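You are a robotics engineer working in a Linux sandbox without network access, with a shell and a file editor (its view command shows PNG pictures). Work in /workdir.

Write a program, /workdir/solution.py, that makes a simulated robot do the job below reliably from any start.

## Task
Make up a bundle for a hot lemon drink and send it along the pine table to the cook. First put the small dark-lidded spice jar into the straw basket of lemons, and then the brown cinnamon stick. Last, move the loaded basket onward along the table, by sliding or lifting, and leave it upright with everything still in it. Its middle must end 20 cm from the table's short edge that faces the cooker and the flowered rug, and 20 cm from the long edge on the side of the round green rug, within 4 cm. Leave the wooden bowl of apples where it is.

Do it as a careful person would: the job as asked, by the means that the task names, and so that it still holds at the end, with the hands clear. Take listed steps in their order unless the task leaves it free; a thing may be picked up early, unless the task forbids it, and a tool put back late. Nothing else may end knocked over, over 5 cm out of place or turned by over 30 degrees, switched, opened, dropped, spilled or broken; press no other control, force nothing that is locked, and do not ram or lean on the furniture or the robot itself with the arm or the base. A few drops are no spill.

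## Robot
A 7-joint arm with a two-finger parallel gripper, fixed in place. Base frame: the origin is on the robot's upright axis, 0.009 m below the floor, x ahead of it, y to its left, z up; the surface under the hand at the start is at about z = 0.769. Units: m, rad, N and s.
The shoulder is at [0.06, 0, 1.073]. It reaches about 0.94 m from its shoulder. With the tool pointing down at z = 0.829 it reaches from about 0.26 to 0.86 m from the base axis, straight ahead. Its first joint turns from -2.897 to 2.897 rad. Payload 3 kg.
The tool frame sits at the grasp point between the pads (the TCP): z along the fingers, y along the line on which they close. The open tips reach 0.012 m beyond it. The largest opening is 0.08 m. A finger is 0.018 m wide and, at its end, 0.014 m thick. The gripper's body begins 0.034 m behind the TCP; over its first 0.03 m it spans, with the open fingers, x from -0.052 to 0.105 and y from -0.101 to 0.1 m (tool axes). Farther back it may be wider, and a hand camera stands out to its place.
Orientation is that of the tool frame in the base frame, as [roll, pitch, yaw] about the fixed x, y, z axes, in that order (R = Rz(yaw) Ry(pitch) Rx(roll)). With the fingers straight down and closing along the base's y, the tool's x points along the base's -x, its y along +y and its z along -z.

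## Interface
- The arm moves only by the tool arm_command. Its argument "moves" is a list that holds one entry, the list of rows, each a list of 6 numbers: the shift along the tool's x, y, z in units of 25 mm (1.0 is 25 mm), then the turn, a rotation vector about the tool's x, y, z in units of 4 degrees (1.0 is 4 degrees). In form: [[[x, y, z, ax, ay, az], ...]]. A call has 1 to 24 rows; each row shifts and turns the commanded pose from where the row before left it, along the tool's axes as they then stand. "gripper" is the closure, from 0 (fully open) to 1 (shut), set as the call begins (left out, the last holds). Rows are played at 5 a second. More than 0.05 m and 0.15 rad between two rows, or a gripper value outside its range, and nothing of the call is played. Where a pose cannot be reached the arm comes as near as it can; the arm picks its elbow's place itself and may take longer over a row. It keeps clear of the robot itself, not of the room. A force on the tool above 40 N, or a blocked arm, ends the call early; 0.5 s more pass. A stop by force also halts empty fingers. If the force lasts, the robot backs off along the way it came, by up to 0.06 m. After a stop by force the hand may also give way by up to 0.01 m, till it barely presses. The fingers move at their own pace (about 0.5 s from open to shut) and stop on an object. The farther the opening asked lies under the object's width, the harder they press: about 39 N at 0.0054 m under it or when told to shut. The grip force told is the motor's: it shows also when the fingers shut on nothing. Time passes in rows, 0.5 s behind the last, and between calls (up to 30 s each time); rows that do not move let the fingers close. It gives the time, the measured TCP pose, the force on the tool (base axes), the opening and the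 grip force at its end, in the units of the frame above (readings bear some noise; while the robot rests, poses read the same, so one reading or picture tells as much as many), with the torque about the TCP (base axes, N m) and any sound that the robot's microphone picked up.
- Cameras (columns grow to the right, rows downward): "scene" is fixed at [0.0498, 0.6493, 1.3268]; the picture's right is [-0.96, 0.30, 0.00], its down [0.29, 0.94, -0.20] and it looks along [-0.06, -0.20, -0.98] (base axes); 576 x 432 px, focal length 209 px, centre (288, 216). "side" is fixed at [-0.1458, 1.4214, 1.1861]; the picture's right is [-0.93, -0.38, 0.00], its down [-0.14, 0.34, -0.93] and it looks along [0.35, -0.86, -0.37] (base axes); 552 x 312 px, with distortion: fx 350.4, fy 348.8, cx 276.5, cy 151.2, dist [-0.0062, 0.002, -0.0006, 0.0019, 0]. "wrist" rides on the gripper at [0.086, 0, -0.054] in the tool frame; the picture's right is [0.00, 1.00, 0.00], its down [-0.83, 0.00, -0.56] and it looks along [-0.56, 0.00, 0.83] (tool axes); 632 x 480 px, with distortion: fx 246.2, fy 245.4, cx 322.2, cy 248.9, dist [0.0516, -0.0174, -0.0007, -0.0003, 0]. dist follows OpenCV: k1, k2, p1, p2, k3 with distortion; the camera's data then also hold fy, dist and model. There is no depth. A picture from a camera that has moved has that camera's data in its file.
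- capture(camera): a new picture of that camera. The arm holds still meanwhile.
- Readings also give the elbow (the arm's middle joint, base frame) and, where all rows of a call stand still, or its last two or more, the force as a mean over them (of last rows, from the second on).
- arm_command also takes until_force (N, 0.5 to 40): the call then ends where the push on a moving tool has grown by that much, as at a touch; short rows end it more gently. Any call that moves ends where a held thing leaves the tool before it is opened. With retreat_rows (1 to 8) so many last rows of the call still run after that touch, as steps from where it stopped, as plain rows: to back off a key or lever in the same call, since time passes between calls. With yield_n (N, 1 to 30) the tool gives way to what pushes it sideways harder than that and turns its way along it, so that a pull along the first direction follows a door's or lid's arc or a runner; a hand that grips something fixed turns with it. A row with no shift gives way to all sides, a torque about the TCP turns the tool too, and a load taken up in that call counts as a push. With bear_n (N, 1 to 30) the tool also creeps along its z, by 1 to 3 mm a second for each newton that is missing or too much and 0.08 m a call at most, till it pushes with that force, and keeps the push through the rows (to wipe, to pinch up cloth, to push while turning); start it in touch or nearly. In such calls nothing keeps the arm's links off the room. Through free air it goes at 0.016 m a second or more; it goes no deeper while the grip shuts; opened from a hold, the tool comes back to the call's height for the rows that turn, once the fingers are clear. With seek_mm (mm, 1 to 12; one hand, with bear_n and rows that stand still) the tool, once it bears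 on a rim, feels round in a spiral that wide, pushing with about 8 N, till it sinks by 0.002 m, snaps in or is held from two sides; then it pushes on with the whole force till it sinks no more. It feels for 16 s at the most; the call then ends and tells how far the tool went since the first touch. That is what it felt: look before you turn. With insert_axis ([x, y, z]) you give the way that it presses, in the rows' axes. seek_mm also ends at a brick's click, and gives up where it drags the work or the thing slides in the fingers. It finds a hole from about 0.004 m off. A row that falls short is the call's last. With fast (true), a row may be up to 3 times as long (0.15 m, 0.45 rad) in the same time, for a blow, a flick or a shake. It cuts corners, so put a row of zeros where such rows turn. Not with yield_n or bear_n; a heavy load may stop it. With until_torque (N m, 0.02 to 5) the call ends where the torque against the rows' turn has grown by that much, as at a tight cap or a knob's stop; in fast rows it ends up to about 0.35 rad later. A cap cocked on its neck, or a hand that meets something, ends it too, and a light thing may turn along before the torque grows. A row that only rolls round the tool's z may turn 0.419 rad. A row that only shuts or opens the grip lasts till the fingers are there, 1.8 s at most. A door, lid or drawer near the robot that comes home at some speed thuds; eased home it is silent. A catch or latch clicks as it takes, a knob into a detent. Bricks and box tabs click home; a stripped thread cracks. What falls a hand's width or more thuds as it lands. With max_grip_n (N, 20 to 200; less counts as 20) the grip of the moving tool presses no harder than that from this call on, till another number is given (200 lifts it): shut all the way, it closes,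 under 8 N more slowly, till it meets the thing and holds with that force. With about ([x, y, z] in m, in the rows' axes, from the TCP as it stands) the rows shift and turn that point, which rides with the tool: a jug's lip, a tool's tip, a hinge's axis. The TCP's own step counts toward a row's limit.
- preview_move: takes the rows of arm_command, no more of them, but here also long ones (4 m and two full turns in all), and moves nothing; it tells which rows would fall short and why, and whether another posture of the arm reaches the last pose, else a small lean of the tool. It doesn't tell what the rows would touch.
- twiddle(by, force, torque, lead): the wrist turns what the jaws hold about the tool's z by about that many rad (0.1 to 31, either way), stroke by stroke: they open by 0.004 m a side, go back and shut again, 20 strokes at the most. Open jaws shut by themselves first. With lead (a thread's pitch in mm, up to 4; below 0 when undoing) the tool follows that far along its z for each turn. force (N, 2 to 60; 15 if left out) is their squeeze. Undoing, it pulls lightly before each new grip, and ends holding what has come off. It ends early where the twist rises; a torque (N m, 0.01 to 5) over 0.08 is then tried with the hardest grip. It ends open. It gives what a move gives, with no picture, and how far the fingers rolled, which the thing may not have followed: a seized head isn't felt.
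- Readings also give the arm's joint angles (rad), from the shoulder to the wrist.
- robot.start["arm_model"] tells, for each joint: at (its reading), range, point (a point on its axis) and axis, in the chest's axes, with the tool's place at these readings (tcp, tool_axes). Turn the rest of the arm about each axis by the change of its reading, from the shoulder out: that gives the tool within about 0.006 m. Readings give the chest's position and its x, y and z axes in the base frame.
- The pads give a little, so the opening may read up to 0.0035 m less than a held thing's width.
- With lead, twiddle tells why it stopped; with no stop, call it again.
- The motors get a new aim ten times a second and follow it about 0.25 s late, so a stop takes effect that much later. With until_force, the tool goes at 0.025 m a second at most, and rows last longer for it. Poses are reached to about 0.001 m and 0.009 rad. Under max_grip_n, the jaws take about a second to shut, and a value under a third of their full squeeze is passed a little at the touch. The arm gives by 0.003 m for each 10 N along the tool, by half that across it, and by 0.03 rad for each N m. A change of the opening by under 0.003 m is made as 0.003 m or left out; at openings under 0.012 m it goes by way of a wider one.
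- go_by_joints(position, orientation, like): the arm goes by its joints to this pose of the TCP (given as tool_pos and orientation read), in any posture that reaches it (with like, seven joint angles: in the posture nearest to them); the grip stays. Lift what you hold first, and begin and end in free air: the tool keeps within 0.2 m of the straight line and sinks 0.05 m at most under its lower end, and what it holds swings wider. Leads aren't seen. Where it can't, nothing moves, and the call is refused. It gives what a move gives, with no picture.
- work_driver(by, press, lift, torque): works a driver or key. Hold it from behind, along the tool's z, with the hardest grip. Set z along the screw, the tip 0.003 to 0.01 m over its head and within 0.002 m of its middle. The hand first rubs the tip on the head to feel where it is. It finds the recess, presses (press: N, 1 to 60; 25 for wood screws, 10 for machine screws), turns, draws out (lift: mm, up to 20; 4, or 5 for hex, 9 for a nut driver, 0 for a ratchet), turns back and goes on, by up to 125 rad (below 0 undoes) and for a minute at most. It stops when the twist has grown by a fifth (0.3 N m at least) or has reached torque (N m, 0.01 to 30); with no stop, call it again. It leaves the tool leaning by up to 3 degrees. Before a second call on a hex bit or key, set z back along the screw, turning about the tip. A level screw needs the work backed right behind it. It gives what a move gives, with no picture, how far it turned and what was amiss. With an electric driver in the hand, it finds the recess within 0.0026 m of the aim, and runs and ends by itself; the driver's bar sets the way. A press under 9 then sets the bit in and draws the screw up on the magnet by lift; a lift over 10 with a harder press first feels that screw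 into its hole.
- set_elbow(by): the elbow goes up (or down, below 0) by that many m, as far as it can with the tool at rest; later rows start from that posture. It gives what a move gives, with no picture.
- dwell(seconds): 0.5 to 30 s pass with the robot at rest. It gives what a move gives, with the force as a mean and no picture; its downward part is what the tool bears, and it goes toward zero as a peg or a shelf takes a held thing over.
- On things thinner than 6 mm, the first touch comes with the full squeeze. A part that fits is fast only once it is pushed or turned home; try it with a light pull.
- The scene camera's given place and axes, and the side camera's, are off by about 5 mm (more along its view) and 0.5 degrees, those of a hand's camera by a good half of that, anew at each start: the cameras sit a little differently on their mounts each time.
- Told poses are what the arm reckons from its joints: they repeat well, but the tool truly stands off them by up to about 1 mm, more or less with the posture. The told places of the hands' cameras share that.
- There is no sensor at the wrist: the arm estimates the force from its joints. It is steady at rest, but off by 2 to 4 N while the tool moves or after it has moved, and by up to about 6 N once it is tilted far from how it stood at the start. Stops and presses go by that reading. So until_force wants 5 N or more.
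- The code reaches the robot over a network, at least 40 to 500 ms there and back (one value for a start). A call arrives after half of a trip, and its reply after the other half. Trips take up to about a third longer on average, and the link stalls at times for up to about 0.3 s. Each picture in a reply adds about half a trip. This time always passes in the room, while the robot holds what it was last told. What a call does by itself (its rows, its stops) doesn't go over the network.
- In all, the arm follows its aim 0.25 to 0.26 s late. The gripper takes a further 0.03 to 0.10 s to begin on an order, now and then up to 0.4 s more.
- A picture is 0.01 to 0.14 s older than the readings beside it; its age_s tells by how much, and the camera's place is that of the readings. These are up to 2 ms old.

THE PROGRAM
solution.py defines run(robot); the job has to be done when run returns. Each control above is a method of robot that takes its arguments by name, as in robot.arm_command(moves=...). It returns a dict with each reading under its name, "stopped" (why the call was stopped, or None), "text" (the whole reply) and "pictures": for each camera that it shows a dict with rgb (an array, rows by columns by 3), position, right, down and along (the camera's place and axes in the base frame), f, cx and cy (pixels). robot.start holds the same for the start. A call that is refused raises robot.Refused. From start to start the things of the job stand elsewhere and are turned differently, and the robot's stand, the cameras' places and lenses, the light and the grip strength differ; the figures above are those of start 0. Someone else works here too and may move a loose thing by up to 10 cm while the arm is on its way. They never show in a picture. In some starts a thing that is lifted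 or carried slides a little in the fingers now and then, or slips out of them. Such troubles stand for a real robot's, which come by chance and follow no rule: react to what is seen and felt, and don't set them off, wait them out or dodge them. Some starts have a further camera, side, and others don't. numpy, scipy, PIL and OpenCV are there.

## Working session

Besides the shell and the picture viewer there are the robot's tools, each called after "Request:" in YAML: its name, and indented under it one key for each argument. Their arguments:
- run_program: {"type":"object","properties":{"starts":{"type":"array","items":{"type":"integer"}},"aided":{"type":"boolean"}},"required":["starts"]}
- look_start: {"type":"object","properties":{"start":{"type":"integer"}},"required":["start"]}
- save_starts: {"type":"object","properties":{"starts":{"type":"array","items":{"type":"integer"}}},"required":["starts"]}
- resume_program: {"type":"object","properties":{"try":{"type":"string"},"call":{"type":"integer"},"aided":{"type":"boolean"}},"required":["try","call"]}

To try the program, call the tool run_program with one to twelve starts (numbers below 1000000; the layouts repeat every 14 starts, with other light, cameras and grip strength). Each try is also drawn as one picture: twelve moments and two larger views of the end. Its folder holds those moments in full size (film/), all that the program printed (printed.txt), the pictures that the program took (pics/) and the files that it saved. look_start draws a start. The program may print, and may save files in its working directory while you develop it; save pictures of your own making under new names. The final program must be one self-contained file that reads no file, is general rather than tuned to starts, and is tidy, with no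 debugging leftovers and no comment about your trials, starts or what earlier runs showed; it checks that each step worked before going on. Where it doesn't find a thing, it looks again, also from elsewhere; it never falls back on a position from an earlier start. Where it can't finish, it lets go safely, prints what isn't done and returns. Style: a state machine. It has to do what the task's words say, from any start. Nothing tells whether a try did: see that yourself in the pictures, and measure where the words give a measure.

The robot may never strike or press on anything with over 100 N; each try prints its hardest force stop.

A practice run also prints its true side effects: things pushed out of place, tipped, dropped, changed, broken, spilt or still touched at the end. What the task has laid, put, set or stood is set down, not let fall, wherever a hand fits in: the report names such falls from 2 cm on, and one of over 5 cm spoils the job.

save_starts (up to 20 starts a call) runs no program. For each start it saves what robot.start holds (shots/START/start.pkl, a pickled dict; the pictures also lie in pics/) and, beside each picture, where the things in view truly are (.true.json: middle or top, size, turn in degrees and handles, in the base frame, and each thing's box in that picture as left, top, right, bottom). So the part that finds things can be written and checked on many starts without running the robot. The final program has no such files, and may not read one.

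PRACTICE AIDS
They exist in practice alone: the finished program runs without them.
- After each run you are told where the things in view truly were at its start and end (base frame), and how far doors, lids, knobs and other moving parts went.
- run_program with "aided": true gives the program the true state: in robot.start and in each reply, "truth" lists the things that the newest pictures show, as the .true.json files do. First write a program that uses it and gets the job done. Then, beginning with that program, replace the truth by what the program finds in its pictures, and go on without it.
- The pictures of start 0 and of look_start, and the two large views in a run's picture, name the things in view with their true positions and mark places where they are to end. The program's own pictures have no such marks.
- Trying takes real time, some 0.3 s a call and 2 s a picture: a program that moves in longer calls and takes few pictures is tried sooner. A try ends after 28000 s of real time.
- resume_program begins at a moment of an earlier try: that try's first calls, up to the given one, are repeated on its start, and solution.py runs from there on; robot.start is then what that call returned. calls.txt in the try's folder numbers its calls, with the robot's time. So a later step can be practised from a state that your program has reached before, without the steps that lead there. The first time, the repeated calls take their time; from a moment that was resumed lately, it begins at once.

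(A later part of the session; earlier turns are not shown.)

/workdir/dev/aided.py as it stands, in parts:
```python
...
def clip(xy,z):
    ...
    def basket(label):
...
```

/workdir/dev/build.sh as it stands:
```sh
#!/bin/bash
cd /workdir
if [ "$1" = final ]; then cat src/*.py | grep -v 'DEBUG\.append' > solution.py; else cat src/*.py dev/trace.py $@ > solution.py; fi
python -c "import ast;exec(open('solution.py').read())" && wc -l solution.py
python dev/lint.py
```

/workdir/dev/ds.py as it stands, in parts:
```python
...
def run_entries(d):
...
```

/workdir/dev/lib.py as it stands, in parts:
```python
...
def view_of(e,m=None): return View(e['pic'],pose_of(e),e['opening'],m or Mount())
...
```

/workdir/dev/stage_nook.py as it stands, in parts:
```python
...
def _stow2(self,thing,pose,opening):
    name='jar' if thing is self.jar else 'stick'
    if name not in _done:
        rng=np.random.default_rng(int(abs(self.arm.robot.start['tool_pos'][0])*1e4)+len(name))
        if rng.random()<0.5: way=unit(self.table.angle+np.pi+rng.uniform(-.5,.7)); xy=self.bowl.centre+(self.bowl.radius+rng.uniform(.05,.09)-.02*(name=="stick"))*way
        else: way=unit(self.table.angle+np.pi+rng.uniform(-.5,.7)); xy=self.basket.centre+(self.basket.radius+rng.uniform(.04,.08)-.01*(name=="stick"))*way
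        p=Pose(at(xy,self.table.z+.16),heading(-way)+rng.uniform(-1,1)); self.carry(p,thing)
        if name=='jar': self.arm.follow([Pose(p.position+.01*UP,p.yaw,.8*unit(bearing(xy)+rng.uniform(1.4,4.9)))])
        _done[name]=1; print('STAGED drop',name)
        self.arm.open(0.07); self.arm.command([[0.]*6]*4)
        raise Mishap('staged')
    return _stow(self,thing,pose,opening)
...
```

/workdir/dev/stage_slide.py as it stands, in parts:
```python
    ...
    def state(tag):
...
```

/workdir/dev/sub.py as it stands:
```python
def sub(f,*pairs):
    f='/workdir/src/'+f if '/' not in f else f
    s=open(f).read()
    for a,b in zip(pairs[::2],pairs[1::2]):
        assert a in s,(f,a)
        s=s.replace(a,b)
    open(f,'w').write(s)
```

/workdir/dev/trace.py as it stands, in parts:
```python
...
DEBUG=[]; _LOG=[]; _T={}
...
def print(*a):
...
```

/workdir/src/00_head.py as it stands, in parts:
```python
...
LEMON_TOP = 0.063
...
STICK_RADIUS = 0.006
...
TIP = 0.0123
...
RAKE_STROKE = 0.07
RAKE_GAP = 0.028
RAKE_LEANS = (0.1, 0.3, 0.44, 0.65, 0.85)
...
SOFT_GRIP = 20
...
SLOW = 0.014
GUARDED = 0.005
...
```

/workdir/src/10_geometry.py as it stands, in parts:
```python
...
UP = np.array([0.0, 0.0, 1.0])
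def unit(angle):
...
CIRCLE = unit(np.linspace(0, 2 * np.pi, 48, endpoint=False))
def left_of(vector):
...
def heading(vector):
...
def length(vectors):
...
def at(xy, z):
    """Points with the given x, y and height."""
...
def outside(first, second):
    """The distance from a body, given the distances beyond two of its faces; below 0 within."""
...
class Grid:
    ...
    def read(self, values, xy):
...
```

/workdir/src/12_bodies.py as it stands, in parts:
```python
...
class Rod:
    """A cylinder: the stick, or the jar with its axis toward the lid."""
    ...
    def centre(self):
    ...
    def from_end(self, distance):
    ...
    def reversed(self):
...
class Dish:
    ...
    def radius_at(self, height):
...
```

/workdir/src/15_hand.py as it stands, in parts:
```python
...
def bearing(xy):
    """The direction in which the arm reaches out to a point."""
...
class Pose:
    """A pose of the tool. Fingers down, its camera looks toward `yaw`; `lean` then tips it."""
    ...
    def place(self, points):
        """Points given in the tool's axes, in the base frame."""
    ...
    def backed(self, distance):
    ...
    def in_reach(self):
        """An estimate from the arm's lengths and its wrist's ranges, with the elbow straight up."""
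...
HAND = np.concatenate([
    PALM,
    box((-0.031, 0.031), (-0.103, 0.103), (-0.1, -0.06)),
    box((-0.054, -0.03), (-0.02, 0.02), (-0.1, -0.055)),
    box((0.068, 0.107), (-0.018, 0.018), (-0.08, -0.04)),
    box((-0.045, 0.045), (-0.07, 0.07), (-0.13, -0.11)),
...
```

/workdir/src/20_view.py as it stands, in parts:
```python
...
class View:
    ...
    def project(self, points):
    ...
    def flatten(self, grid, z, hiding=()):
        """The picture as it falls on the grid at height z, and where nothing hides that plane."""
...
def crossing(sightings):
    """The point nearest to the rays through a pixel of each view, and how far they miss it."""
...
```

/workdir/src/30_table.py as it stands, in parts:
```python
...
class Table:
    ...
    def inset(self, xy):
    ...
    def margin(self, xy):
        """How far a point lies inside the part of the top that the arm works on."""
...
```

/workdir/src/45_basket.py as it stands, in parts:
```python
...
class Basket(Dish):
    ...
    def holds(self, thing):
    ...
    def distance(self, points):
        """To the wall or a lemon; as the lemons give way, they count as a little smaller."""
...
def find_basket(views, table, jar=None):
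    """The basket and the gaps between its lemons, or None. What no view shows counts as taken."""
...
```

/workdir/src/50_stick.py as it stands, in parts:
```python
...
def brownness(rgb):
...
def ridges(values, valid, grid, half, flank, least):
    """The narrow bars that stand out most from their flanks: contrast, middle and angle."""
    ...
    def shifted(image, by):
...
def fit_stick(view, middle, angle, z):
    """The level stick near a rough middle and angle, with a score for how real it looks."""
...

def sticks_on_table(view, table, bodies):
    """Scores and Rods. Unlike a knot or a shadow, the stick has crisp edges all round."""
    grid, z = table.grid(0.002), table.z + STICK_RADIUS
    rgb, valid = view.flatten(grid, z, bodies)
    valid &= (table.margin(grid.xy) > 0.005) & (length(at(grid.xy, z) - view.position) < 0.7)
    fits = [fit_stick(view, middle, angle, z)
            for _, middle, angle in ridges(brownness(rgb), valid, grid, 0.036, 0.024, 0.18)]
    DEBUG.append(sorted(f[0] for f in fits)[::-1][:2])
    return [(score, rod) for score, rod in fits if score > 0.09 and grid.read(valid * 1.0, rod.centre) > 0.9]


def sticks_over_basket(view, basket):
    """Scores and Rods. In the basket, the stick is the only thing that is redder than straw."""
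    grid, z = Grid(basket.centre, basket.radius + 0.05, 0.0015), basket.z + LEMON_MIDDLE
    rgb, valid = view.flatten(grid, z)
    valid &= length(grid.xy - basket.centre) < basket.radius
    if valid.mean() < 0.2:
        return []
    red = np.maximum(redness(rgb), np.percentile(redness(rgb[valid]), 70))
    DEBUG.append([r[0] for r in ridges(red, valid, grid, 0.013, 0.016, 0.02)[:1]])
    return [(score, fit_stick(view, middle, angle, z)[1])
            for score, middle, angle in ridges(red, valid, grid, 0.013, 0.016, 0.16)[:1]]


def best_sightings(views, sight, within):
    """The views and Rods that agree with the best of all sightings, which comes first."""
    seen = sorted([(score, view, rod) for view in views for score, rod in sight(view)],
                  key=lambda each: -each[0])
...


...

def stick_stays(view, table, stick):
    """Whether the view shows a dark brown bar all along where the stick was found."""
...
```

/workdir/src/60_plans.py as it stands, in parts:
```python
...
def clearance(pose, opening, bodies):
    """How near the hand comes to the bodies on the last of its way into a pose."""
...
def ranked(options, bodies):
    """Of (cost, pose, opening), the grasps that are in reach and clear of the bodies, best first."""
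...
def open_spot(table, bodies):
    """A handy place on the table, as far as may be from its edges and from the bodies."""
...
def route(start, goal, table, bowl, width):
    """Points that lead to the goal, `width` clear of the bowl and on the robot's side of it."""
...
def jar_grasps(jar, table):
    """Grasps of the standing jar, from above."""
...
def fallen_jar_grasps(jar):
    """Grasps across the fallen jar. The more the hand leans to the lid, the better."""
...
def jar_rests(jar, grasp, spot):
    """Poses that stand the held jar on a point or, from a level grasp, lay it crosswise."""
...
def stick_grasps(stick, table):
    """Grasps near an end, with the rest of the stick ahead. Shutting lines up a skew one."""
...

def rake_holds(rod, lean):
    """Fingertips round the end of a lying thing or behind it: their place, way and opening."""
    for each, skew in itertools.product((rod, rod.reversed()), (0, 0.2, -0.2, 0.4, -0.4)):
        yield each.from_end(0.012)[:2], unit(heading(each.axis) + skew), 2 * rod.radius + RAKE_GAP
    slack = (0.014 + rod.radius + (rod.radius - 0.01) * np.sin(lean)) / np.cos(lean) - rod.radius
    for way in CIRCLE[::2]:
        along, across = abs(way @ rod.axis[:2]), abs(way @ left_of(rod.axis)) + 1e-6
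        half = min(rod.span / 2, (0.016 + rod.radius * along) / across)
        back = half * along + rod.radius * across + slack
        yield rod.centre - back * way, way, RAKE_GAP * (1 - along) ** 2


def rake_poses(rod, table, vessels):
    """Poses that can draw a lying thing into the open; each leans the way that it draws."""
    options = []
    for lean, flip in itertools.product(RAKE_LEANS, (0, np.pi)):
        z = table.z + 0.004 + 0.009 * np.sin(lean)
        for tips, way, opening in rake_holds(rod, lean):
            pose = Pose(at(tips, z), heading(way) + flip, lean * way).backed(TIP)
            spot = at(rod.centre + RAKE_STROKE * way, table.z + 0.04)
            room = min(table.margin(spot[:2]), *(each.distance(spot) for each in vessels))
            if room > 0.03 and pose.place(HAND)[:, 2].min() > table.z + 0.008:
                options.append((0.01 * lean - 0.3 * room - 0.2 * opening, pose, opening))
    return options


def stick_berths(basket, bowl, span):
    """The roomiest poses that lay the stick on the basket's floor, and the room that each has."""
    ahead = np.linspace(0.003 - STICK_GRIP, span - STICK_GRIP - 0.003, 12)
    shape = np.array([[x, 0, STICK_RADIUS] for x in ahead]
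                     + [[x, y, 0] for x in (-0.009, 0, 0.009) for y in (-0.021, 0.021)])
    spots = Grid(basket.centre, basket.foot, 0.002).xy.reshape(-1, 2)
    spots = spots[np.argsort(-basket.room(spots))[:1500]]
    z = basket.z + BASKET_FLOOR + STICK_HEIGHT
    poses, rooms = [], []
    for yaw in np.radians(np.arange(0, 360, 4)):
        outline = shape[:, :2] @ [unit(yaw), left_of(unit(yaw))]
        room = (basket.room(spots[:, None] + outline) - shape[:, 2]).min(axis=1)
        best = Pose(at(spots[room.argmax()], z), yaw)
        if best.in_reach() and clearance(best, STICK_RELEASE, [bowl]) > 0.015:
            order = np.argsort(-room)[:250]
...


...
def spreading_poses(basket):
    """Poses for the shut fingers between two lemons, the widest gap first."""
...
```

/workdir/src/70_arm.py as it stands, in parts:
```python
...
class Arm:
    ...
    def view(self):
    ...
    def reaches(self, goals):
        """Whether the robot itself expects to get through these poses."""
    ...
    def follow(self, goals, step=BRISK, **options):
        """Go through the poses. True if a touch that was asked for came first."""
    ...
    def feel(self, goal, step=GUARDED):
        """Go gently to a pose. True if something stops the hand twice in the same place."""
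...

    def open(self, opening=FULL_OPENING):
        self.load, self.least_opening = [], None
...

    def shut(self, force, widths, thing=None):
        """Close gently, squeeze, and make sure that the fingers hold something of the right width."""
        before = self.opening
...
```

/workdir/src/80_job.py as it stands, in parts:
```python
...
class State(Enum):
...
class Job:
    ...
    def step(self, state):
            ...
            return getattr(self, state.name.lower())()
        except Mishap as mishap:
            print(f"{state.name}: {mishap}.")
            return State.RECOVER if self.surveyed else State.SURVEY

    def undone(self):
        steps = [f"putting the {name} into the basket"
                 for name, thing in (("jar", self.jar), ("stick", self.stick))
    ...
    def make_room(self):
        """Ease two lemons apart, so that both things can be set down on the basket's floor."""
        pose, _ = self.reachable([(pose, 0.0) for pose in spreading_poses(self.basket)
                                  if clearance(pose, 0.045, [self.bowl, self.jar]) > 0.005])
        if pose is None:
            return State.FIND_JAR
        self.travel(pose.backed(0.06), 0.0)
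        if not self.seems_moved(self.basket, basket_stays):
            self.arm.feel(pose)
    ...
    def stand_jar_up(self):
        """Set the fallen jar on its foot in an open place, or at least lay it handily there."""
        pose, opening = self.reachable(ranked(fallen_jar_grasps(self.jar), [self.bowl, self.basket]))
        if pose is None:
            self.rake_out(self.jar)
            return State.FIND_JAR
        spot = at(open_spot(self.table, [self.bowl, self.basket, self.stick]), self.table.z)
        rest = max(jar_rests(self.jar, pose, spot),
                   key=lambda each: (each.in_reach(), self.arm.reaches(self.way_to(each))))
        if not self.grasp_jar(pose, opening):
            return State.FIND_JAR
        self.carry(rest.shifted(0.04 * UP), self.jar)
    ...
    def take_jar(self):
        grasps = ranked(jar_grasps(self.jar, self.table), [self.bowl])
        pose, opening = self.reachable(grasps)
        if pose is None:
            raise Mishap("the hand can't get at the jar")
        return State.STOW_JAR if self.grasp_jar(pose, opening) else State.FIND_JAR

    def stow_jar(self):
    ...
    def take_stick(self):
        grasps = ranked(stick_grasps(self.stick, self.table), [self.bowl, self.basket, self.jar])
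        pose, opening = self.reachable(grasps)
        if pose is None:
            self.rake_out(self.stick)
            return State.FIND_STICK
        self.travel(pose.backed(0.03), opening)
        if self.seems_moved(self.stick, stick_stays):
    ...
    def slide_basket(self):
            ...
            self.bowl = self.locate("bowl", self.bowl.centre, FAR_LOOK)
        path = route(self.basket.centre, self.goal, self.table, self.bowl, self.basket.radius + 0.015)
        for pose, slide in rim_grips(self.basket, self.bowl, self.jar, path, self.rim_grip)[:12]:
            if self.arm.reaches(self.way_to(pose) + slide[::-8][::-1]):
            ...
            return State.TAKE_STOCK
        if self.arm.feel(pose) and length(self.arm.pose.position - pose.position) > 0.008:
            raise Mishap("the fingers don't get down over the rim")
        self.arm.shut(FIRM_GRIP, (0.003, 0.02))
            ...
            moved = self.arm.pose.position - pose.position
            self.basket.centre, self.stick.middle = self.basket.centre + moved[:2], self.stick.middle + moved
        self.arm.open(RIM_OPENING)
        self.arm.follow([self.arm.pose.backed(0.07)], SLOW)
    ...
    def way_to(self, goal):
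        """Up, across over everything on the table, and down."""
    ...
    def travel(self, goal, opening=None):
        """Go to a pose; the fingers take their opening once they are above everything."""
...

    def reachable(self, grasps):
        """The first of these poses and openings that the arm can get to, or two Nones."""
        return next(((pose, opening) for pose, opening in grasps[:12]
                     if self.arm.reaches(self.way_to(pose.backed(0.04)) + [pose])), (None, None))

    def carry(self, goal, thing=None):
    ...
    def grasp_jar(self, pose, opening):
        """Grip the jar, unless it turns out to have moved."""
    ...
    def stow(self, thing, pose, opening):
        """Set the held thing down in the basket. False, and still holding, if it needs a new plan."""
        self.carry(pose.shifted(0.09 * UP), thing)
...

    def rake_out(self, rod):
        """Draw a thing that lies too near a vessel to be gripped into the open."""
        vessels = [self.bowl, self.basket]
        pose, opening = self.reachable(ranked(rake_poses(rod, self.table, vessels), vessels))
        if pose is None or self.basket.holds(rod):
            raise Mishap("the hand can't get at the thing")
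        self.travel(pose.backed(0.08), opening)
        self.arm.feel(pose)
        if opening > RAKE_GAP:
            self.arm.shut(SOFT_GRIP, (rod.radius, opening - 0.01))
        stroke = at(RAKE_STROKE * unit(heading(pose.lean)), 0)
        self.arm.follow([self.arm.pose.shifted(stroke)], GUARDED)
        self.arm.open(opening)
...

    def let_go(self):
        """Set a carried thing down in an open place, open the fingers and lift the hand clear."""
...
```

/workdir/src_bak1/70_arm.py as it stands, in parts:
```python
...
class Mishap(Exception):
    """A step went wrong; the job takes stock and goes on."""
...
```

View /workdir/tmp/a.png

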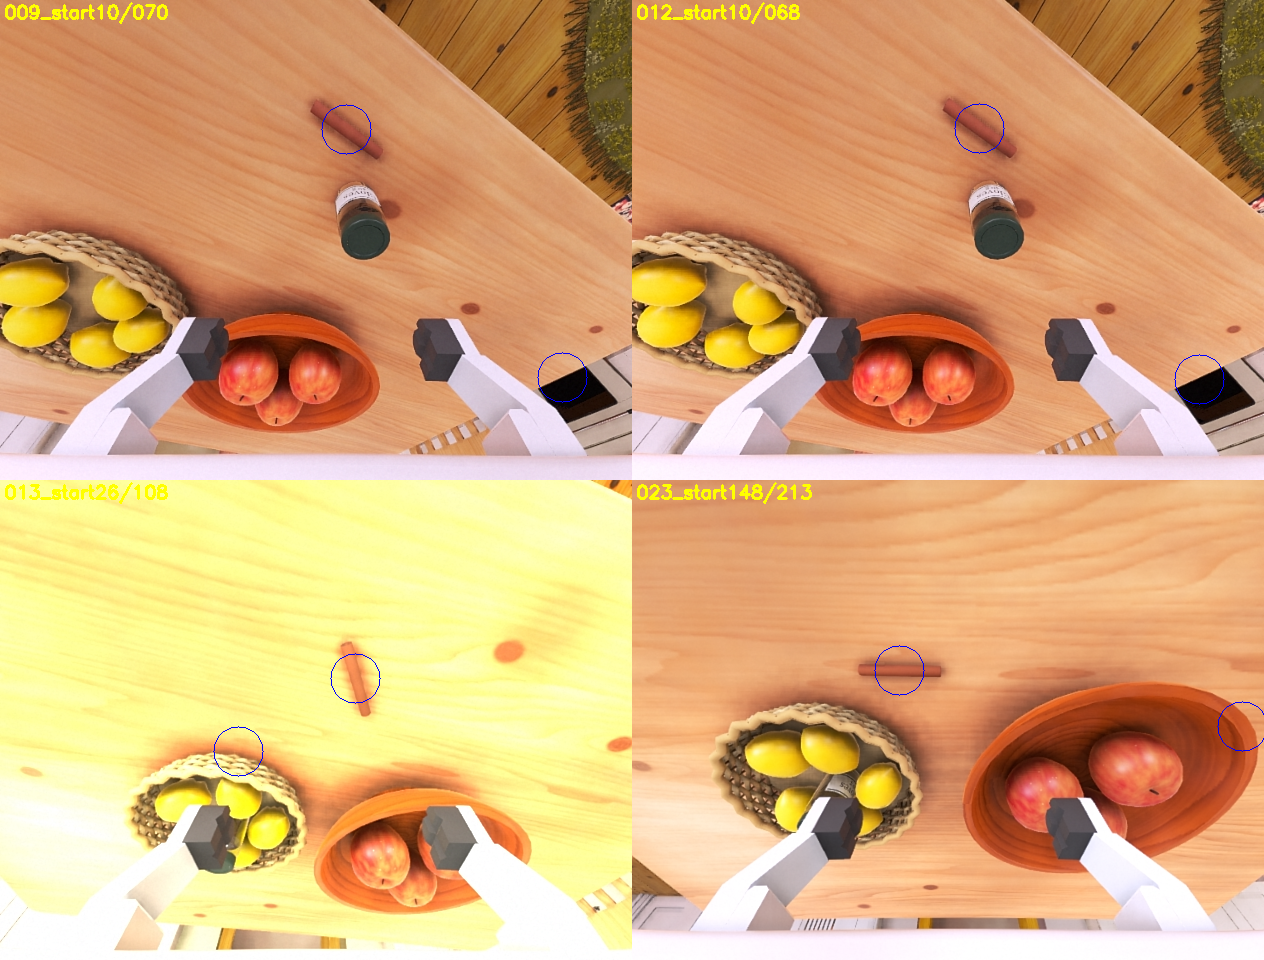

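```bash
cd /workdir/dev && python - <<'E'
from sub import sub
s=open('/workdir/src/50_stick.py').read()
old=s[s.index('def sticks_on_table'):s.index('def sticks_over_basket')]
new='''def sticks_on_table(view, table, bodies):
    """Scores and Rods. Unlike a knot or a shadow, the stick has crisp edges all round."""
    grid, z = table.grid(0.002), table.z + STICK_RADIUS
    rgb, valid = view.flatten(grid, z, bodies)
    valid &= table.margin(grid.xy) > 0.005
    valid &= length(at(grid.xy, z) - view.position) < min(1.7 * (view.position[2] - z), 0.7)
    fits = [fit_stick(view, middle, angle, z)
            for _, middle, angle in ridges(brownness(rgb), valid, grid, 0.036, 0.024, 0.18)]
    DEBUG.append(sorted(f[0] for f in fits)[::-1][:2])
    return [(score, rod) for score, rod in fits
            if score > 0.09 and grid.read(valid * 1.0, rod.centre) > 0.9]


'''
old2=s[s.index('def best_sightings'):s.index('def stick_stays')]
new2='''def best_sightings(views, search, within):
    """The best score of all sightings, and the views and Rods that agree with it, best first."""
    seen = sorted([(score, view, rod) for view in views for score, rod in search(view)],
                  key=lambda each: -each[0])
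    score, _, best = seen[0] if seen else (0.0, None, None)
    return score, [(view, rod) for _, view, rod in seen
                   if length(rod.middle - best.middle) < within]


def find_stick(views, table, basket, others):
    """The stick, or None. Over the basket, its height comes from two views."""
    search = partial(sticks_on_table, table=table, bodies=[basket, *others])
    score, lying = best_sightings(views, search, 0.006)
    _, stowed = best_sightings(views, partial(sticks_over_basket, basket=basket), 0.04)
    if lying and (score > 0.15 or not stowed):
        return replace(lying[0][1], middle=np.mean([rod.middle for _, rod in lying], axis=0))
    if len(stowed) > 1:
        point, _ = crossing([(view, view.project(rod.middle)) for view, rod in stowed])
        height = np.clip(point[2] - table.z, STICK_RADIUS, LEMON_TOP)
        return replace(stowed[0][1], middle=at(point, table.z + height))
    return stowed[0][1] if stowed else None


'''
sub('50_stick.py',old,new,old2,new2)
s=open('/workdir/src/60_plans.py').read()
old=s[s.index('def rake_holds'):s.index('def stick_berths')]
new='''def rake_holds(rod, lean):
    """Fingertips round a lying thing's end, beyond that end, or behind the thing.

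    Each hold is the place of the tips, the side that the hand leans to, the opening, and the
    ways in which it can take the thing along.
    """
    for each in (rod, rod.reversed()):
        for side in unit(heading(each.axis) + np.linspace(-0.4, 0.4, 5)):
            yield each.from_end(0.012)[:2], side, 2 * rod.radius + RAKE_GAP, CIRCLE[::4]
        for side in (left_of(rod.axis), -left_of(rod.axis)):
            yield each.from_end(-0.022)[:2], side, 0.0, [-each.axis[:2]]
    slack = (0.014 + rod.radius + (rod.radius - 0.01) * np.sin(lean)) / np.cos(lean) - rod.radius
    for way in CIRCLE[::2]:
        along, across = abs(way @ rod.axis[:2]), abs(way @ left_of(rod.axis)) + 1e-6
        half = min(rod.span / 2, (0.016 + rod.radius * along) / across)
        back = half * along + rod.radius * across + slack
        yield rod.centre - back * way, way, RAKE_GAP * (1 - along) ** 2, [way]


def rake_strokes(rod, table, bodies):
    """Strokes that draw a lying thing toward the open, best first: pose, opening and shift."""

    def room(xy):
        return min(table.margin(xy), *(body.distance(at(xy, table.z + 0.04)) for body in bodies))

    options = []
    for lean, flip in itertools.product(RAKE_LEANS, (0, np.pi)):
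        z = table.z + rod.radius - 0.002 + 0.009 * np.sin(lean)
        for tips, side, opening, ways in rake_holds(rod, lean):
            pose = Pose(at(tips, z), heading(side) + flip, lean * side).backed(TIP)
            if (pose.in_reach() and pose.place(HAND)[:, 2].min() > table.z + 0.008
                    and clearance(pose, opening, bodies) > 0.004):
                options += [(room(rod.centre + RAKE_STROKE * way) - room(rod.centre),
                             pose, opening, at(RAKE_STROKE * way, 0)) for way in ways]
    options.sort(key=lambda each: 0.03 * length(each[1].lean) - each[0] - 0.6 * each[2])
    return ((pose, opening, shift) for gain, pose, opening, shift in options
            if gain > 0.005 and all(clearance(pose.shifted(share * shift), opening, bodies) > 0.004
                                    for share in (1, 0.66, 0.33)))


'''
sub('60_plans.py',old,new)
E
cat > tr.py <<'E'
from ds import *
import time
from multiprocessing import Pool
cv2.setNumThreads(1)
E=run_entries('/workdir/runs/012_start5'); e=E[-1]; tt=e['table']
for i in range(14,30):
    V=[view_of(x,e['m']) for x in E[i:i+2]]; b=find_basket(V,tt)
    if b and length(b.centre-E[i]['p'][:2])<.06 and length(b.centre-E[i+1]['p'][:2])<.06: break
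bowl=e['bowl']; bowl.radius=.138; bowl.foot=.069
def job(kind):
    rng=np.random.default_rng(0)
    im=np.full((500,700,3),255,np.uint8); px=lambda p:(int(350-(p-(b.centre+bowl.centre)/2)@tt.along*900),int(480-tt.inset(p)*900)); n=Counter(); tm=0
    for d in(b,bowl): cv2.circle(im,px(d.centre),int(d.radius*900),(0,0,0))
    while sum(n.values())<160:
        c=tt.point(rng.uniform(.15,.42),bowl.centre@tt.along+rng.uniform(-.45,.2)); r,L=(.006,.082) if kind=='stick' else (.022,.085)
        rod=Rod(at(c,tt.z+r),at(unit(rng.uniform(0,6.3)),0),L,r); pts=np.array([rod.from_end(x) for x in np.linspace(0,L,5)]); gap=min(d.distance(pts).min() for d in(b,bowl))
        if gap<r or gap>.09 or length(c-b.centre)<.11: continue
        k=0
        while not ranked(stick_grasps(rod,tt) if kind=='stick' else fallen_jar_grasps(rod),[bowl,b]):
            t=time.time(); s=next(rake_strokes(rod,tt,[bowl,b]),None); k+=1; tm=max(tm,time.time()-t)
            if s is None or k>5: k=-1; break
            rod.middle=rod.middle+s[2]*(1 if s[1]>RAKE_GAP else .8)
        n[k]+=1; cv2.line(im,px(pts[0,:2]),px(pts[-1,:2]),[(0,170,0),(255,120,0),(200,0,200),(0,0,255)][min(k,2)],1+(k<0))
    print(kind,n,tm); return im
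with Pool(2) as p: cv2.imwrite('/workdir/tmp/a.png',np.hstack(p.map(job,['stick','jar'])))
E
time python tr.py
```

```text
real	0m42.823s
user	1m3.349s
sys	0m0.285s
```

View /workdir/tmp/a.png

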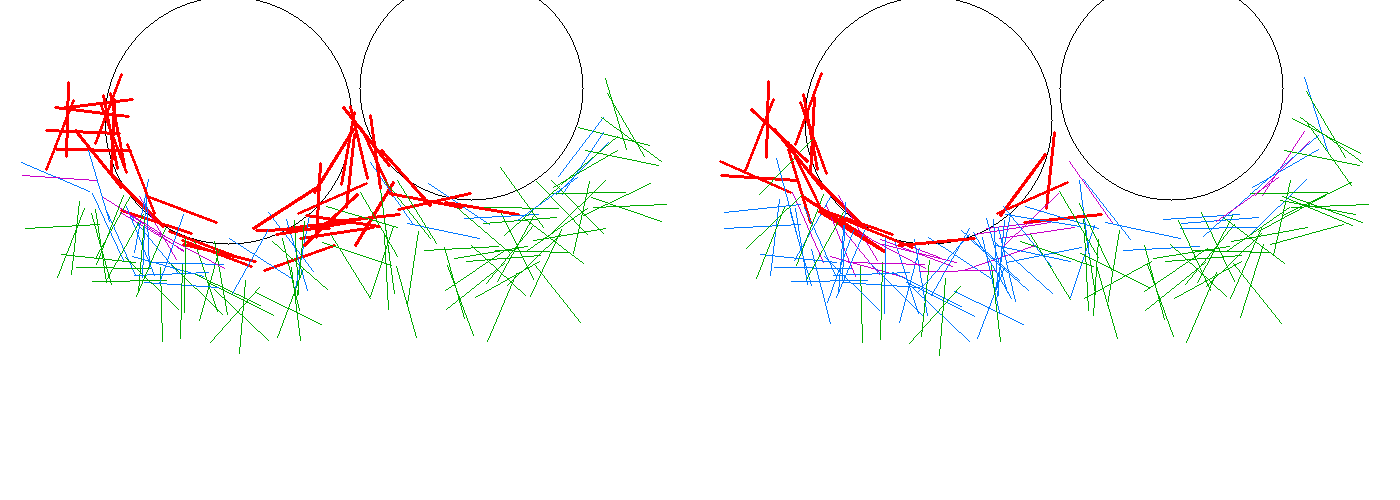

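```bash
cd /workdir/dev && python - <<'E'
from sub import sub
s=open('/workdir/src/80_job.py').read()
old=s[s.index('    def rake_out'):s.index('    def let_go')]
sub('80_job.py',old,'''    def rake_out(self, rod, bodies):
        """Draw a thing that lies too near the bodies to be gripped into the open."""
        stroke = self.reachable(rake_strokes(rod, self.table, bodies))
        if stroke is None or self.basket.holds(rod):
            raise Mishap("the hand can't get at the thing")
        pose, opening, shift = stroke
        self.travel(pose.backed(0.08), opening)
        if self.arm.blocked(pose):
            raise Mishap("the fingers don't get down beside the thing")
        if opening > RAKE_GAP:
            self.arm.shut(SOFT_GRIP, (rod.radius, opening - 0.01))
        self.arm.follow([self.arm.pose.shifted(shift)], GUARDED)
        self.arm.open(opening)
        self.arm.follow([self.arm.pose.backed(0.08)], SLOW)
        rod.middle = rod.middle + shift

''',
'''        """The first of these poses and openings that the arm can get to, or two Nones."""
        return next(((pose, opening) for pose, opening in grasps[:12]
                     if self.arm.reaches(self.way_to(pose.backed(0.04)) + [pose])), (None, None))
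''','''        """The first of these plans, which each begin with a pose, that the arm can get to."""
        for plan in itertools.islice(plans, 12):
            if self.arm.reaches([*self.way_to(plan[0].backed(0.04)), plan[0]]):
                return plan
        return None
''','def reachable(self, grasps)','def reachable(self, plans)',
'''        pose, _ = self.reachable([(pose, 0.0) for pose in spreading_poses(self.basket)
                                  if clearance(pose, 0.045, [self.bowl, self.jar]) > 0.005])
        if pose is None:
            return State.FIND_JAR
        self.travel(pose.backed(0.06), 0.0)
''','''        plan = self.reachable((pose, 0.0) for pose in spreading_poses(self.basket)
                              if clearance(pose, 0.045, [self.bowl, self.jar]) > 0.005)
        if plan is None:
            return State.FIND_JAR
        pose, opening = plan
        self.travel(pose.backed(0.06), opening)
''',
'''        pose, opening = self.reachable(ranked(fallen_jar_grasps(self.jar), [self.bowl, self.basket]))
        if pose is None:
            self.rake_out(self.jar)
            return State.FIND_JAR
        spot = at(open_spot(self.table, [self.bowl, self.basket, self.stick]), self.table.z)
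        rest = max(jar_rests(self.jar, pose, spot),
                   key=lambda each: (each.in_reach(), self.arm.reaches(self.way_to(each))))
        if not self.grasp_jar(pose, opening):
''','''        vessels = [self.bowl, self.basket]
        grasp = self.reachable(ranked(fallen_jar_grasps(self.jar), vessels))
        if grasp is None:
            self.rake_out(self.jar, vessels)
            return State.FIND_JAR
        spot = at(open_spot(self.table, [*vessels, self.stick]), self.table.z)
        rest = max(jar_rests(self.jar, grasp[0], spot),
                   key=lambda each: (each.in_reach(), self.arm.reaches(self.way_to(each))))
        if not self.grasp_jar(*grasp):
''',
'''        grasps = ranked(jar_grasps(self.jar, self.table), [self.bowl])
        pose, opening = self.reachable(grasps)
        if pose is None:
            raise Mishap("the hand can't get at the jar")
        return State.STOW_JAR if self.grasp_jar(pose, opening) else State.FIND_JAR
''','''        grasp = self.reachable(ranked(jar_grasps(self.jar, self.table), [self.bowl]))
        if grasp is None:
            raise Mishap("the hand can't get at the jar")
        return State.STOW_JAR if self.grasp_jar(*grasp) else State.FIND_JAR
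''',
'''        grasps = ranked(stick_grasps(self.stick, self.table), [self.bowl, self.basket, self.jar])
        pose, opening = self.reachable(grasps)
        if pose is None:
            self.rake_out(self.stick)
            return State.FIND_STICK
''','''        bodies = [self.bowl, self.basket, self.jar]
        grasp = self.reachable(ranked(stick_grasps(self.stick, self.table), bodies))
        if grasp is None:
            self.rake_out(self.stick, bodies)
            return State.FIND_STICK
        pose, opening = grasp
''',
'''        if self.arm.feel(pose) and length(self.arm.pose.position - pose.position) > 0.008:
            raise Mishap("the fingers don't get down over the rim")''','''        if self.arm.blocked(pose):
            raise Mishap("the fingers don't get down over the rim")''',
'''        if self.arm.feel(pose) and length(self.arm.pose.position - pose.position) > 0.008:
            raise Mishap("the fingers don't get down beside the jar")''','''        if self.arm.blocked(pose):
            raise Mishap("the fingers don't get down beside the jar")''',
'''        path = route(self.basket.centre, self.goal, self.table, self.bowl, self.basket.radius + 0.015)
''','''        width = self.basket.radius + 0.015
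        path = route(self.basket.centre, self.goal, self.table, self.bowl, width)
''',
'''            self.basket.centre, self.stick.middle = self.basket.centre + moved[:2], self.stick.middle + moved
''','''            self.basket.centre = self.basket.centre + moved[:2]
            self.stick.middle = self.stick.middle + moved
''',
'''"""Set the held thing down in the basket. False, and still holding, if it needs a new plan."""''','''"""Set the held thing down in the basket. False, still holding, if it needs a new plan."""''')
sub('70_arm.py','''    def open(self''','''    def blocked(self, goal):
        """Go gently to a pose. True if something stops the hand well short of it."""
        return self.feel(goal) and length(self.pose.position - goal.position) > 0.008

    def open(self''','''"""Close gently, squeeze, and make sure that the fingers hold something of the right width."""''','''"""Close gently, squeeze, and make sure that the fingers hold a thing of such a width."""''')
E
cd ..; awk 'length>100{print FILENAME":"FNR": "$0}' src/*.py; dev/build.sh dev/stage_nook.py
```

```text
src/45_basket.py:28:         wall = outside(height - self.rim, np.maximum(aside - self.radius_at(height), self.foot - aside))
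src/60_plans.py:12:     """Of (cost, pose, opening), the grasps that are in reach and clear of the bodies, best first."""
src/60_plans.py:80:         cost = 0.012 * abs(skew) + 0.0005 * abs(pose.twist) + 0.002 * (table.margin(point[:2]) < 0.02)
1803 solution.py
undefined set() set()
unused set()
```

```bash
cd /workdir/dev && python - <<'E'
from sub import sub
sub('45_basket.py','''        wall = outside(height - self.rim, np.maximum(aside - self.radius_at(height), self.foot - aside))
''','''        wall = outside(height - self.rim,
                       np.maximum(aside - self.radius_at(height), self.foot - aside))
''')
sub('60_plans.py','''"""Of (cost, pose, opening), the grasps that are in reach and clear of the bodies, best first."""''','''"""Of (cost, pose, opening), the grasps in reach and clear of the bodies, best first."""''',
'''        cost = 0.012 * abs(skew) + 0.0005 * abs(pose.twist) + 0.002 * (table.margin(point[:2]) < 0.02)
''','''        at_edge = table.margin(point[:2]) < 0.02
        cost = 0.012 * abs(skew) + 0.0005 * abs(pose.twist) + 0.002 * at_edge
''')
sub('80_job.py','''        except Mishap as mishap:
            print(f"{state.name}: {mishap}.")
            return State.RECOVER if self.surveyed else State.SURVEY
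''','''        except Mishap as mishap:
            print(f"{state.name}: {mishap}.")
        except (ValueError, ArithmeticError, cv2.error) as error:
            print(f"{state.name}: a measurement makes no sense ({error}).")
        return State.RECOVER if self.surveyed else State.SURVEY
''')
t=open('stage_nook.py').read()
t=t.replace("if name=='jar': self.arm.follow([Pose(p.position+.01*UP,p.yaw,.8*unit(bearing(xy)+rng.uniform(1.4,4.9)))])","if name=='jar':\n            for _ in range(30):\n                q=Pose(p.position+.01*UP,p.yaw,.8*unit(rng.uniform(0,6.3)))\n                if q.in_reach() and self.bowl.distance(q.place(HAND)).min()>.01: self.arm.follow([q]); break")
open('stage_nook.py','w').write(t)
E
cd ..; dev/build.sh dev/stage_nook.py
```

```text
1810 solution.py
undefined set() set()
unused set()
```

Request:
run_program:
  starts: [147,148,150,151,153,154,155,156]
  aided: true

```text
start 147: the program ran to its end; ended at 387 s after 249 calls; force stops 0; side effects: none; picture: runs/024_start147/film.png
truly, at the start (base frame, m): cloves jar middle [0.549, 0.289, 0.799], turned -146.0 degrees; straw basket middle [0.57, 0.535, 0.783], turned 45.0 degrees; cinnamon quill middle [0.163, 0.583, 0.762], turned 120.0 degrees; pine table top [0.266, 0.47, 0.756], turned 45.0 degrees; red apple middle [0.308, 0.695, 0.823], turned -175.0 degrees
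truly, at the end (base frame, m): cloves jar middle [0.002, 0.789, 0.804], turned -123.0 degrees; straw basket middle [0.012, 0.784, 0.783], turned 37.0 degrees; cinnamon quill middle [0.035, 0.73, 0.767], turned 43.0 degrees; pine table top [0.266, 0.47, 0.756], turned 45.0 degrees; lemon middle [-0.051, 0.76, 0.788], turned -104.0 degrees; lemon middle [-0.005, 0.715, 0.789], turned -65.0 degrees; lemon middle [-0.029, 0.837, 0.789], turned -176.0 degrees; lemon middle [0.077, 0.775, 0.791], turned 48.0 degrees; lemon middle [0.048, 0.842, 0.788], turned 112.0 degrees; red apple middle [0.308, 0.695, 0.823], turned -175.0 degrees; teak fruit bowl middle [0.358, 0.699, 0.8], turned 45.0 degrees; red apple middle [0.38, 0.744, 0.823], turned 65.0 degrees
STAGED drop jar
STOW_JAR: staged.
STAGED drop stick
STOW_STICK: staged.
The jar and the stick are in the basket, which stands 1.3 cm from the cook's place.

start 148: the program ran to its end; ended at 306 s after 200 calls; force stops 1, the hardest at 50 N; side effects: none; picture: runs/024_start148/film.png
truly, at the start (base frame, m): cloves jar middle [0.351, -0.285, 0.802], turned -174.0 degrees; straw basket middle [0.463, -0.58, 0.784], turned -45.0 degrees; cinnamon quill middle [0.206, -0.243, 0.766], turned -36.0 degrees; pine table top [0.397, -0.275, 0.76], turned -45.0 degrees; lemon middle [0.432, -0.524, 0.789], turned 174.0 degrees; lemon middle [0.401, -0.592, 0.79], turned -114.0 degrees; red apple middle [0.591, -0.402, 0.828], turned -135.0 degrees; lemon middle [0.505, -0.534, 0.79], turned 102.0 degrees; red apple middle [0.622, -0.316, 0.826], turned 95.0 degrees; teak fruit bowl middle [0.626, -0.367, 0.804], turned -45.0 degrees; lemon middle [0.454, -0.643, 0.792], turned -42.0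 degrees; lemon middle [0.519, -0.606, 0.79], turned 30.0 degrees; red apple middle [0.671, -0.388, 0.826], turned -25.0 degrees
truly, at the end (base frame, m): cloves jar middle [0.71, -0.009, 0.807], turned 148.0 degrees; straw basket middle [0.7, -0.012, 0.784], turned -45.0 degrees; cinnamon quill middle [0.659, -0.04, 0.77], turned -25.0 degrees; pine table top [0.397, -0.275, 0.76], turned -45.0 degrees; lemon middle [0.67, 0.045, 0.789], turned 174.0 degrees; lemon middle [0.636, -0.011, 0.79], turned -135.0 degrees; lemon middle [0.744, 0.036, 0.79], turned 102.0 degrees; lemon middle [0.759, -0.036, 0.79], turned 30.0 degrees; lemon middle [0.703, -0.075, 0.792], turned -34.0 degrees; red apple middle [0.622, -0.316, 0.826], turned 95.0 degrees; teak fruit bowl middle [0.626, -0.367, 0.804], turned -45.0 degrees; red apple middle [0.671, -0.388, 0.826], turned -25.0 degrees
STAGED drop jar
STOW_JAR: staged.
TAKE_STICK: stopped in row 1: the force on the tool passed its limit at 50 N (the readings are from after the stop); the commanded pose is now the measured one.
STAGED drop stick
STOW_STICK: staged.
The jar and the stick are in the basket, which stands 0.1 cm from the cook's place.

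start 150: the program ran to its end; ended at 345 s after 220 calls; force stops 0; side effects: none; picture: runs/024_start150/film.png
truly, at the start (base frame, m): cloves jar middle [0.24, 0.449, 0.808], turned -21.0 degrees; straw basket middle [0.612, 0.462, 0.792], turned 38.0 degrees; cinnamon quill middle [0.225, 0.38, 0.771], turned -144.0 degrees; pine table top [0.302, 0.432, 0.766], turned 38.0 degrees; red apple middle [0.45, 0.61, 0.834], turned -52.0 degrees; red apple middle [0.368, 0.651, 0.833], turned 178.0 degrees; lemon middle [0.55, 0.437, 0.797], turned -103.0 degrees; lemon middle [0.569, 0.512, 0.798], turned -175.0 degrees; teak fruit bowl middle [0.419, 0.649, 0.81], turned 38.0 degrees; lemon middle [0.617, 0.397, 0.798], turned -31.0 degrees; red apple middle [0.445, 0.691, 0.833], turned 58.0 degrees
truly, at the end (base frame, m): cloves jar middle [0.069, 0.772, 0.813], turned 115.0 degrees; straw basket middle [0.073, 0.771, 0.792], turned 37.0 degrees; cinnamon quill middle [0.101, 0.721, 0.776], turned 38.0 degrees; pine table top [0.302, 0.432, 0.766], turned 38.0 degrees; lemon middle [0.01, 0.748, 0.797], turned -103.0 degrees; lemon middle [0.063, 0.703, 0.798], turned -55.0 degrees; lemon middle [0.031, 0.822, 0.798], turned -176.0 degrees; lemon middle [0.139, 0.761, 0.8], turned 47.0 degrees; lemon middle [0.108, 0.827, 0.798], turned 113.0 degrees; red apple middle [0.368, 0.651, 0.833], turned 178.0 degrees; teak fruit bowl middle [0.419, 0.649, 0.81], turned 38.0 degrees; red apple middle [0.445, 0.691, 0.833], turned 58.0 degrees
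STAGED drop jar
STOW_JAR: staged.
STAGED drop stick
STOW_STICK: staged.
The jar and the stick are in the basket, which stands 0.2 cm from the cook's place.

start 151: the program ran to its end; ended at 405 s after 226 calls; force stops 0; side effects: none; picture: runs/024_start151/film.png
truly, at the start (base frame, m): cloves jar middle [0.618, 0.285, 0.803], turned -69.0 degrees; straw basket middle [0.579, 0.548, 0.786], turned 48.0 degrees; cinnamon quill middle [0.323, 0.311, 0.767], turned -44.0 degrees; pine table top [0.28, 0.463, 0.76], turned 48.0 degrees; red apple middle [0.307, 0.691, 0.827], turned -172.0 degrees; red apple middle [0.394, 0.665, 0.829], turned -42.0 degrees; teak fruit bowl middle [0.357, 0.698, 0.805], turned 48.0 degrees; red apple middle [0.375, 0.744, 0.827], turned 68.0 degrees
truly, at the end (base frame, m): cloves jar middle [0.007, 0.754, 0.808], turned -55.0 degrees; straw basket middle [-0.004, 0.747, 0.786], turned 52.0 degrees; cinnamon quill middle [-0.035, 0.704, 0.771], turned -14.0 degrees; pine table top [0.28, 0.463, 0.76], turned 48.0 degrees; lemon middle [-0.067, 0.727, 0.791], turned -122.0 degrees; lemon middle [0.02, 0.688, 0.792], turned -17.0 degrees; lemon middle [-0.055, 0.788, 0.792], turned -162.0 degrees; lemon middle [0.063, 0.748, 0.794], turned 54.0 degrees; lemon middle [0.018, 0.811, 0.792], turned 125.0 degrees; red apple middle [0.307, 0.691, 0.827], turned -172.0 degrees; teak fruit bowl middle [0.357, 0.698, 0.805], turned 48.0 degrees; red apple middle [0.375, 0.744, 0.827], turned 68.0 degrees
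STAGED drop jar
STOW_JAR: staged.
STAGED drop stick
STOW_STICK: staged.
The jar and the stick are in the basket, which stands 0.2 cm from the cook's place.

start 153: the program ran to its end; ended at 434 s after 254 calls; force stops 0; side effects: none; picture: runs/024_start153/film.png
truly, at the start (base frame, m): cloves jar middle [0.226, 0.445, 0.811], turned 48.0 degrees; straw basket middle [0.62, 0.519, 0.794], turned 45.0 degrees; cinnamon quill middle [0.479, 0.375, 0.775], turned 129.0 degrees; pine table top [0.315, 0.454, 0.769], turned 45.0 degrees; red apple middle [0.443, 0.648, 0.838], turned -45.0 degrees; red apple middle [0.357, 0.679, 0.836], turned -175.0 degrees; lemon middle [0.563, 0.488, 0.799], turned -96.0 degrees; teak fruit bowl middle [0.408, 0.683, 0.813], turned 45.0 degrees; lemon middle [0.574, 0.562, 0.8], turned -168.0 degrees; red apple middle [0.429, 0.728, 0.836], turned 65.0 degrees; lemon middle [0.632, 0.457, 0.799], turned -24.0 degrees; lemon middle [0.646, 0.576, 0.799], turned 120.0 degrees; lemon middle [0.683, 0.51, 0.801], turned 48.0 degrees
truly, at the end (base frame, m): cloves jar middle [0.06, 0.753, 0.816], turned 8.0 degrees; straw basket middle [0.05, 0.751, 0.794], turned 62.0 degrees; cinnamon quill middle [0.024, 0.71, 0.78], turned 13.0 degrees; pine table top [0.315, 0.454, 0.769], turned 45.0 degrees; lemon middle [-0.011, 0.721, 0.799], turned -118.0 degrees; lemon middle [-0.005, 0.78, 0.8], turned -152.0 degrees; lemon middle [0.086, 0.696, 0.799], turned 1.0 degrees; lemon middle [0.061, 0.811, 0.799], turned 136.0 degrees; lemon middle [0.116, 0.759, 0.801], turned 64.0 degrees; red apple middle [0.357, 0.679, 0.836], turned -175.0 degrees; teak fruit bowl middle [0.408, 0.683, 0.813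], turned 45.0 degrees; red apple middle [0.429, 0.728, 0.836], turned 65.0 degrees
STOW_JAR: the thing slipped out of the fingers.
STAGED drop jar
STOW_JAR: staged.
STOW_STICK: the thing slipped out of the fingers.
STAGED drop stick
STOW_STICK: staged.
The jar and the stick are in the basket, which stands 1.0 cm from the cook's place.

start 154: the program ran to its end; ended at 496 s after 256 calls; force stops 0; side effects: none; picture: runs/024_start154/film.png
truly, at the start (base frame, m): cloves jar middle [0.349, 0.284, 0.812], turned 106.0 degrees; straw basket middle [0.554, 0.555, 0.796], turned 45.0 degrees; cinnamon quill middle [0.038, 0.572, 0.775], turned -116.0 degrees; pine table top [0.25, 0.489, 0.769], turned 45.0 degrees; lemon middle [0.567, 0.49, 0.801], turned -24.0 degrees; lemon middle [0.495, 0.523, 0.801], turned -96.0 degrees
truly, at the end (base frame, m): cloves jar middle [0.003, 0.787, 0.817], turned 36.0 degrees; straw basket middle [-0.006, 0.785, 0.796], turned 49.0 degrees; cinnamon quill middle [-0.038, 0.74, 0.78], turned 166.0 degrees; pine table top [0.25, 0.489, 0.769], turned 45.0 degrees; lemon middle [-0.073, 0.764, 0.801], turned -110.0 degrees; lemon middle [-0.059, 0.828, 0.802], turned -164.0 degrees; lemon middle [0.019, 0.726, 0.801], turned -9.0 degrees; lemon middle [0.06, 0.782, 0.803], turned 52.0 degrees; lemon middle [0.016, 0.848, 0.801], turned 124.0 degrees; red apple middle [0.29, 0.714, 0.836], turned -175.0 degrees; teak fruit bowl middle [0.341, 0.718, 0.813], turned 45.0 degrees; red apple middle [0.362, 0.763, 0.836], turned 65.0 degrees; red apple middle [0.376, 0.683, 0.838], turned -45.0 degrees
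STAGED drop jar
STOW_JAR: staged.
STAGED drop stick
STOW_STICK: staged.
The jar and the stick are in the basket, which stands 0.9 cm from the cook's place.

start 155: the program ran to its end; ended at 327 s after 243 calls; force stops 0; side effects: none; picture: runs/024_start155/film.png
truly, at the start (base frame, m): cloves jar middle [0.409, 0.405, 0.797], turned 40.0 degrees; straw basket middle [0.596, 0.534, 0.781], turned 45.0 degrees; cinnamon quill middle [0.164, 0.495, 0.761], turned 131.0 degrees; pine table top [0.292, 0.47, 0.755], turned 45.0 degrees; lemon middle [0.609, 0.47, 0.786], turned -24.0 degrees; lemon middle [0.538, 0.503, 0.786], turned -96.0 degrees
truly, at the end (base frame, m): cloves jar middle [0.021, 0.792, 0.802], turned 96.0 degrees; straw basket middle [0.014, 0.787, 0.781], turned 70.0 degrees; cinnamon quill middle [-0.017, 0.737, 0.766], turned 6.0 degrees; pine table top [0.292, 0.47, 0.755], turned 45.0 degrees; lemon middle [-0.052, 0.75, 0.786], turned -104.0 degrees; lemon middle [-0.049, 0.812, 0.787], turned -149.0 degrees; lemon middle [0.058, 0.737, 0.786], turned 13.0 degrees; lemon middle [0.078, 0.805, 0.788], turned 73.0 degrees; lemon middle [0.015, 0.85, 0.786], turned 144.0 degrees; red apple middle [0.334, 0.695, 0.822], turned -175.0 degrees; teak fruit bowl middle [0.385, 0.699, 0.799], turned 45.0 degrees; red apple middle [0.406, 0.744, 0.822], turned 65.0 degrees
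STAGED drop jar
STOW_JAR: staged.
STOW_STICK: the thing slipped out of the fingers.
STAGED drop stick
STOW_STICK: staged.
The jar and the stick are in the basket, which stands 1.4 cm from the cook's place.

start 156: the program ran to its end; ended at 347 s after 215 calls; force stops 0; side effects: none; picture: runs/024_start156/film.png
truly, at the start (base frame, m): cloves jar middle [0.419, 0.454, 0.809], turned -102.0 degrees; straw basket middle [0.576, 0.577, 0.792], turned 49.0 degrees; cinnamon quill middle [0.369, 0.324, 0.772], turned -15.0 degrees; pine table top [0.278, 0.489, 0.766], turned 49.0 degrees
truly, at the end (base frame, m): cloves jar middle [0.012, 0.764, 0.813], turned -59.0 degrees; straw basket middle [0.005, 0.762, 0.792], turned 49.0 degrees; cinnamon quill middle [-0.03, 0.718, 0.777], turned 108.0 degrees; pine table top [0.278, 0.489, 0.766], turned 49.0 degrees; lemon middle [-0.061, 0.743, 0.796], turned -130.0 degrees; lemon middle [-0.047, 0.802, 0.798], turned -163.0 degrees; lemon middle [0.023, 0.701, 0.797], turned -19.0 degrees; lemon middle [0.025, 0.823, 0.797], turned 126.0 degrees; lemon middle [0.069, 0.759, 0.799], turned 54.0 degrees; red apple middle [0.302, 0.717, 0.833], turned -171.0 degrees; teak fruit bowl middle [0.352, 0.725, 0.81], turned 49.0 degrees; red apple middle [0.37, 0.771, 0.833], turned 69.0 degrees
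STAGED drop jar
STOW_JAR: staged.
STAGED drop stick
STOW_STICK: staged.
The jar and the stick are in the basket, which stands 2.1 cm from the cook's place.
```

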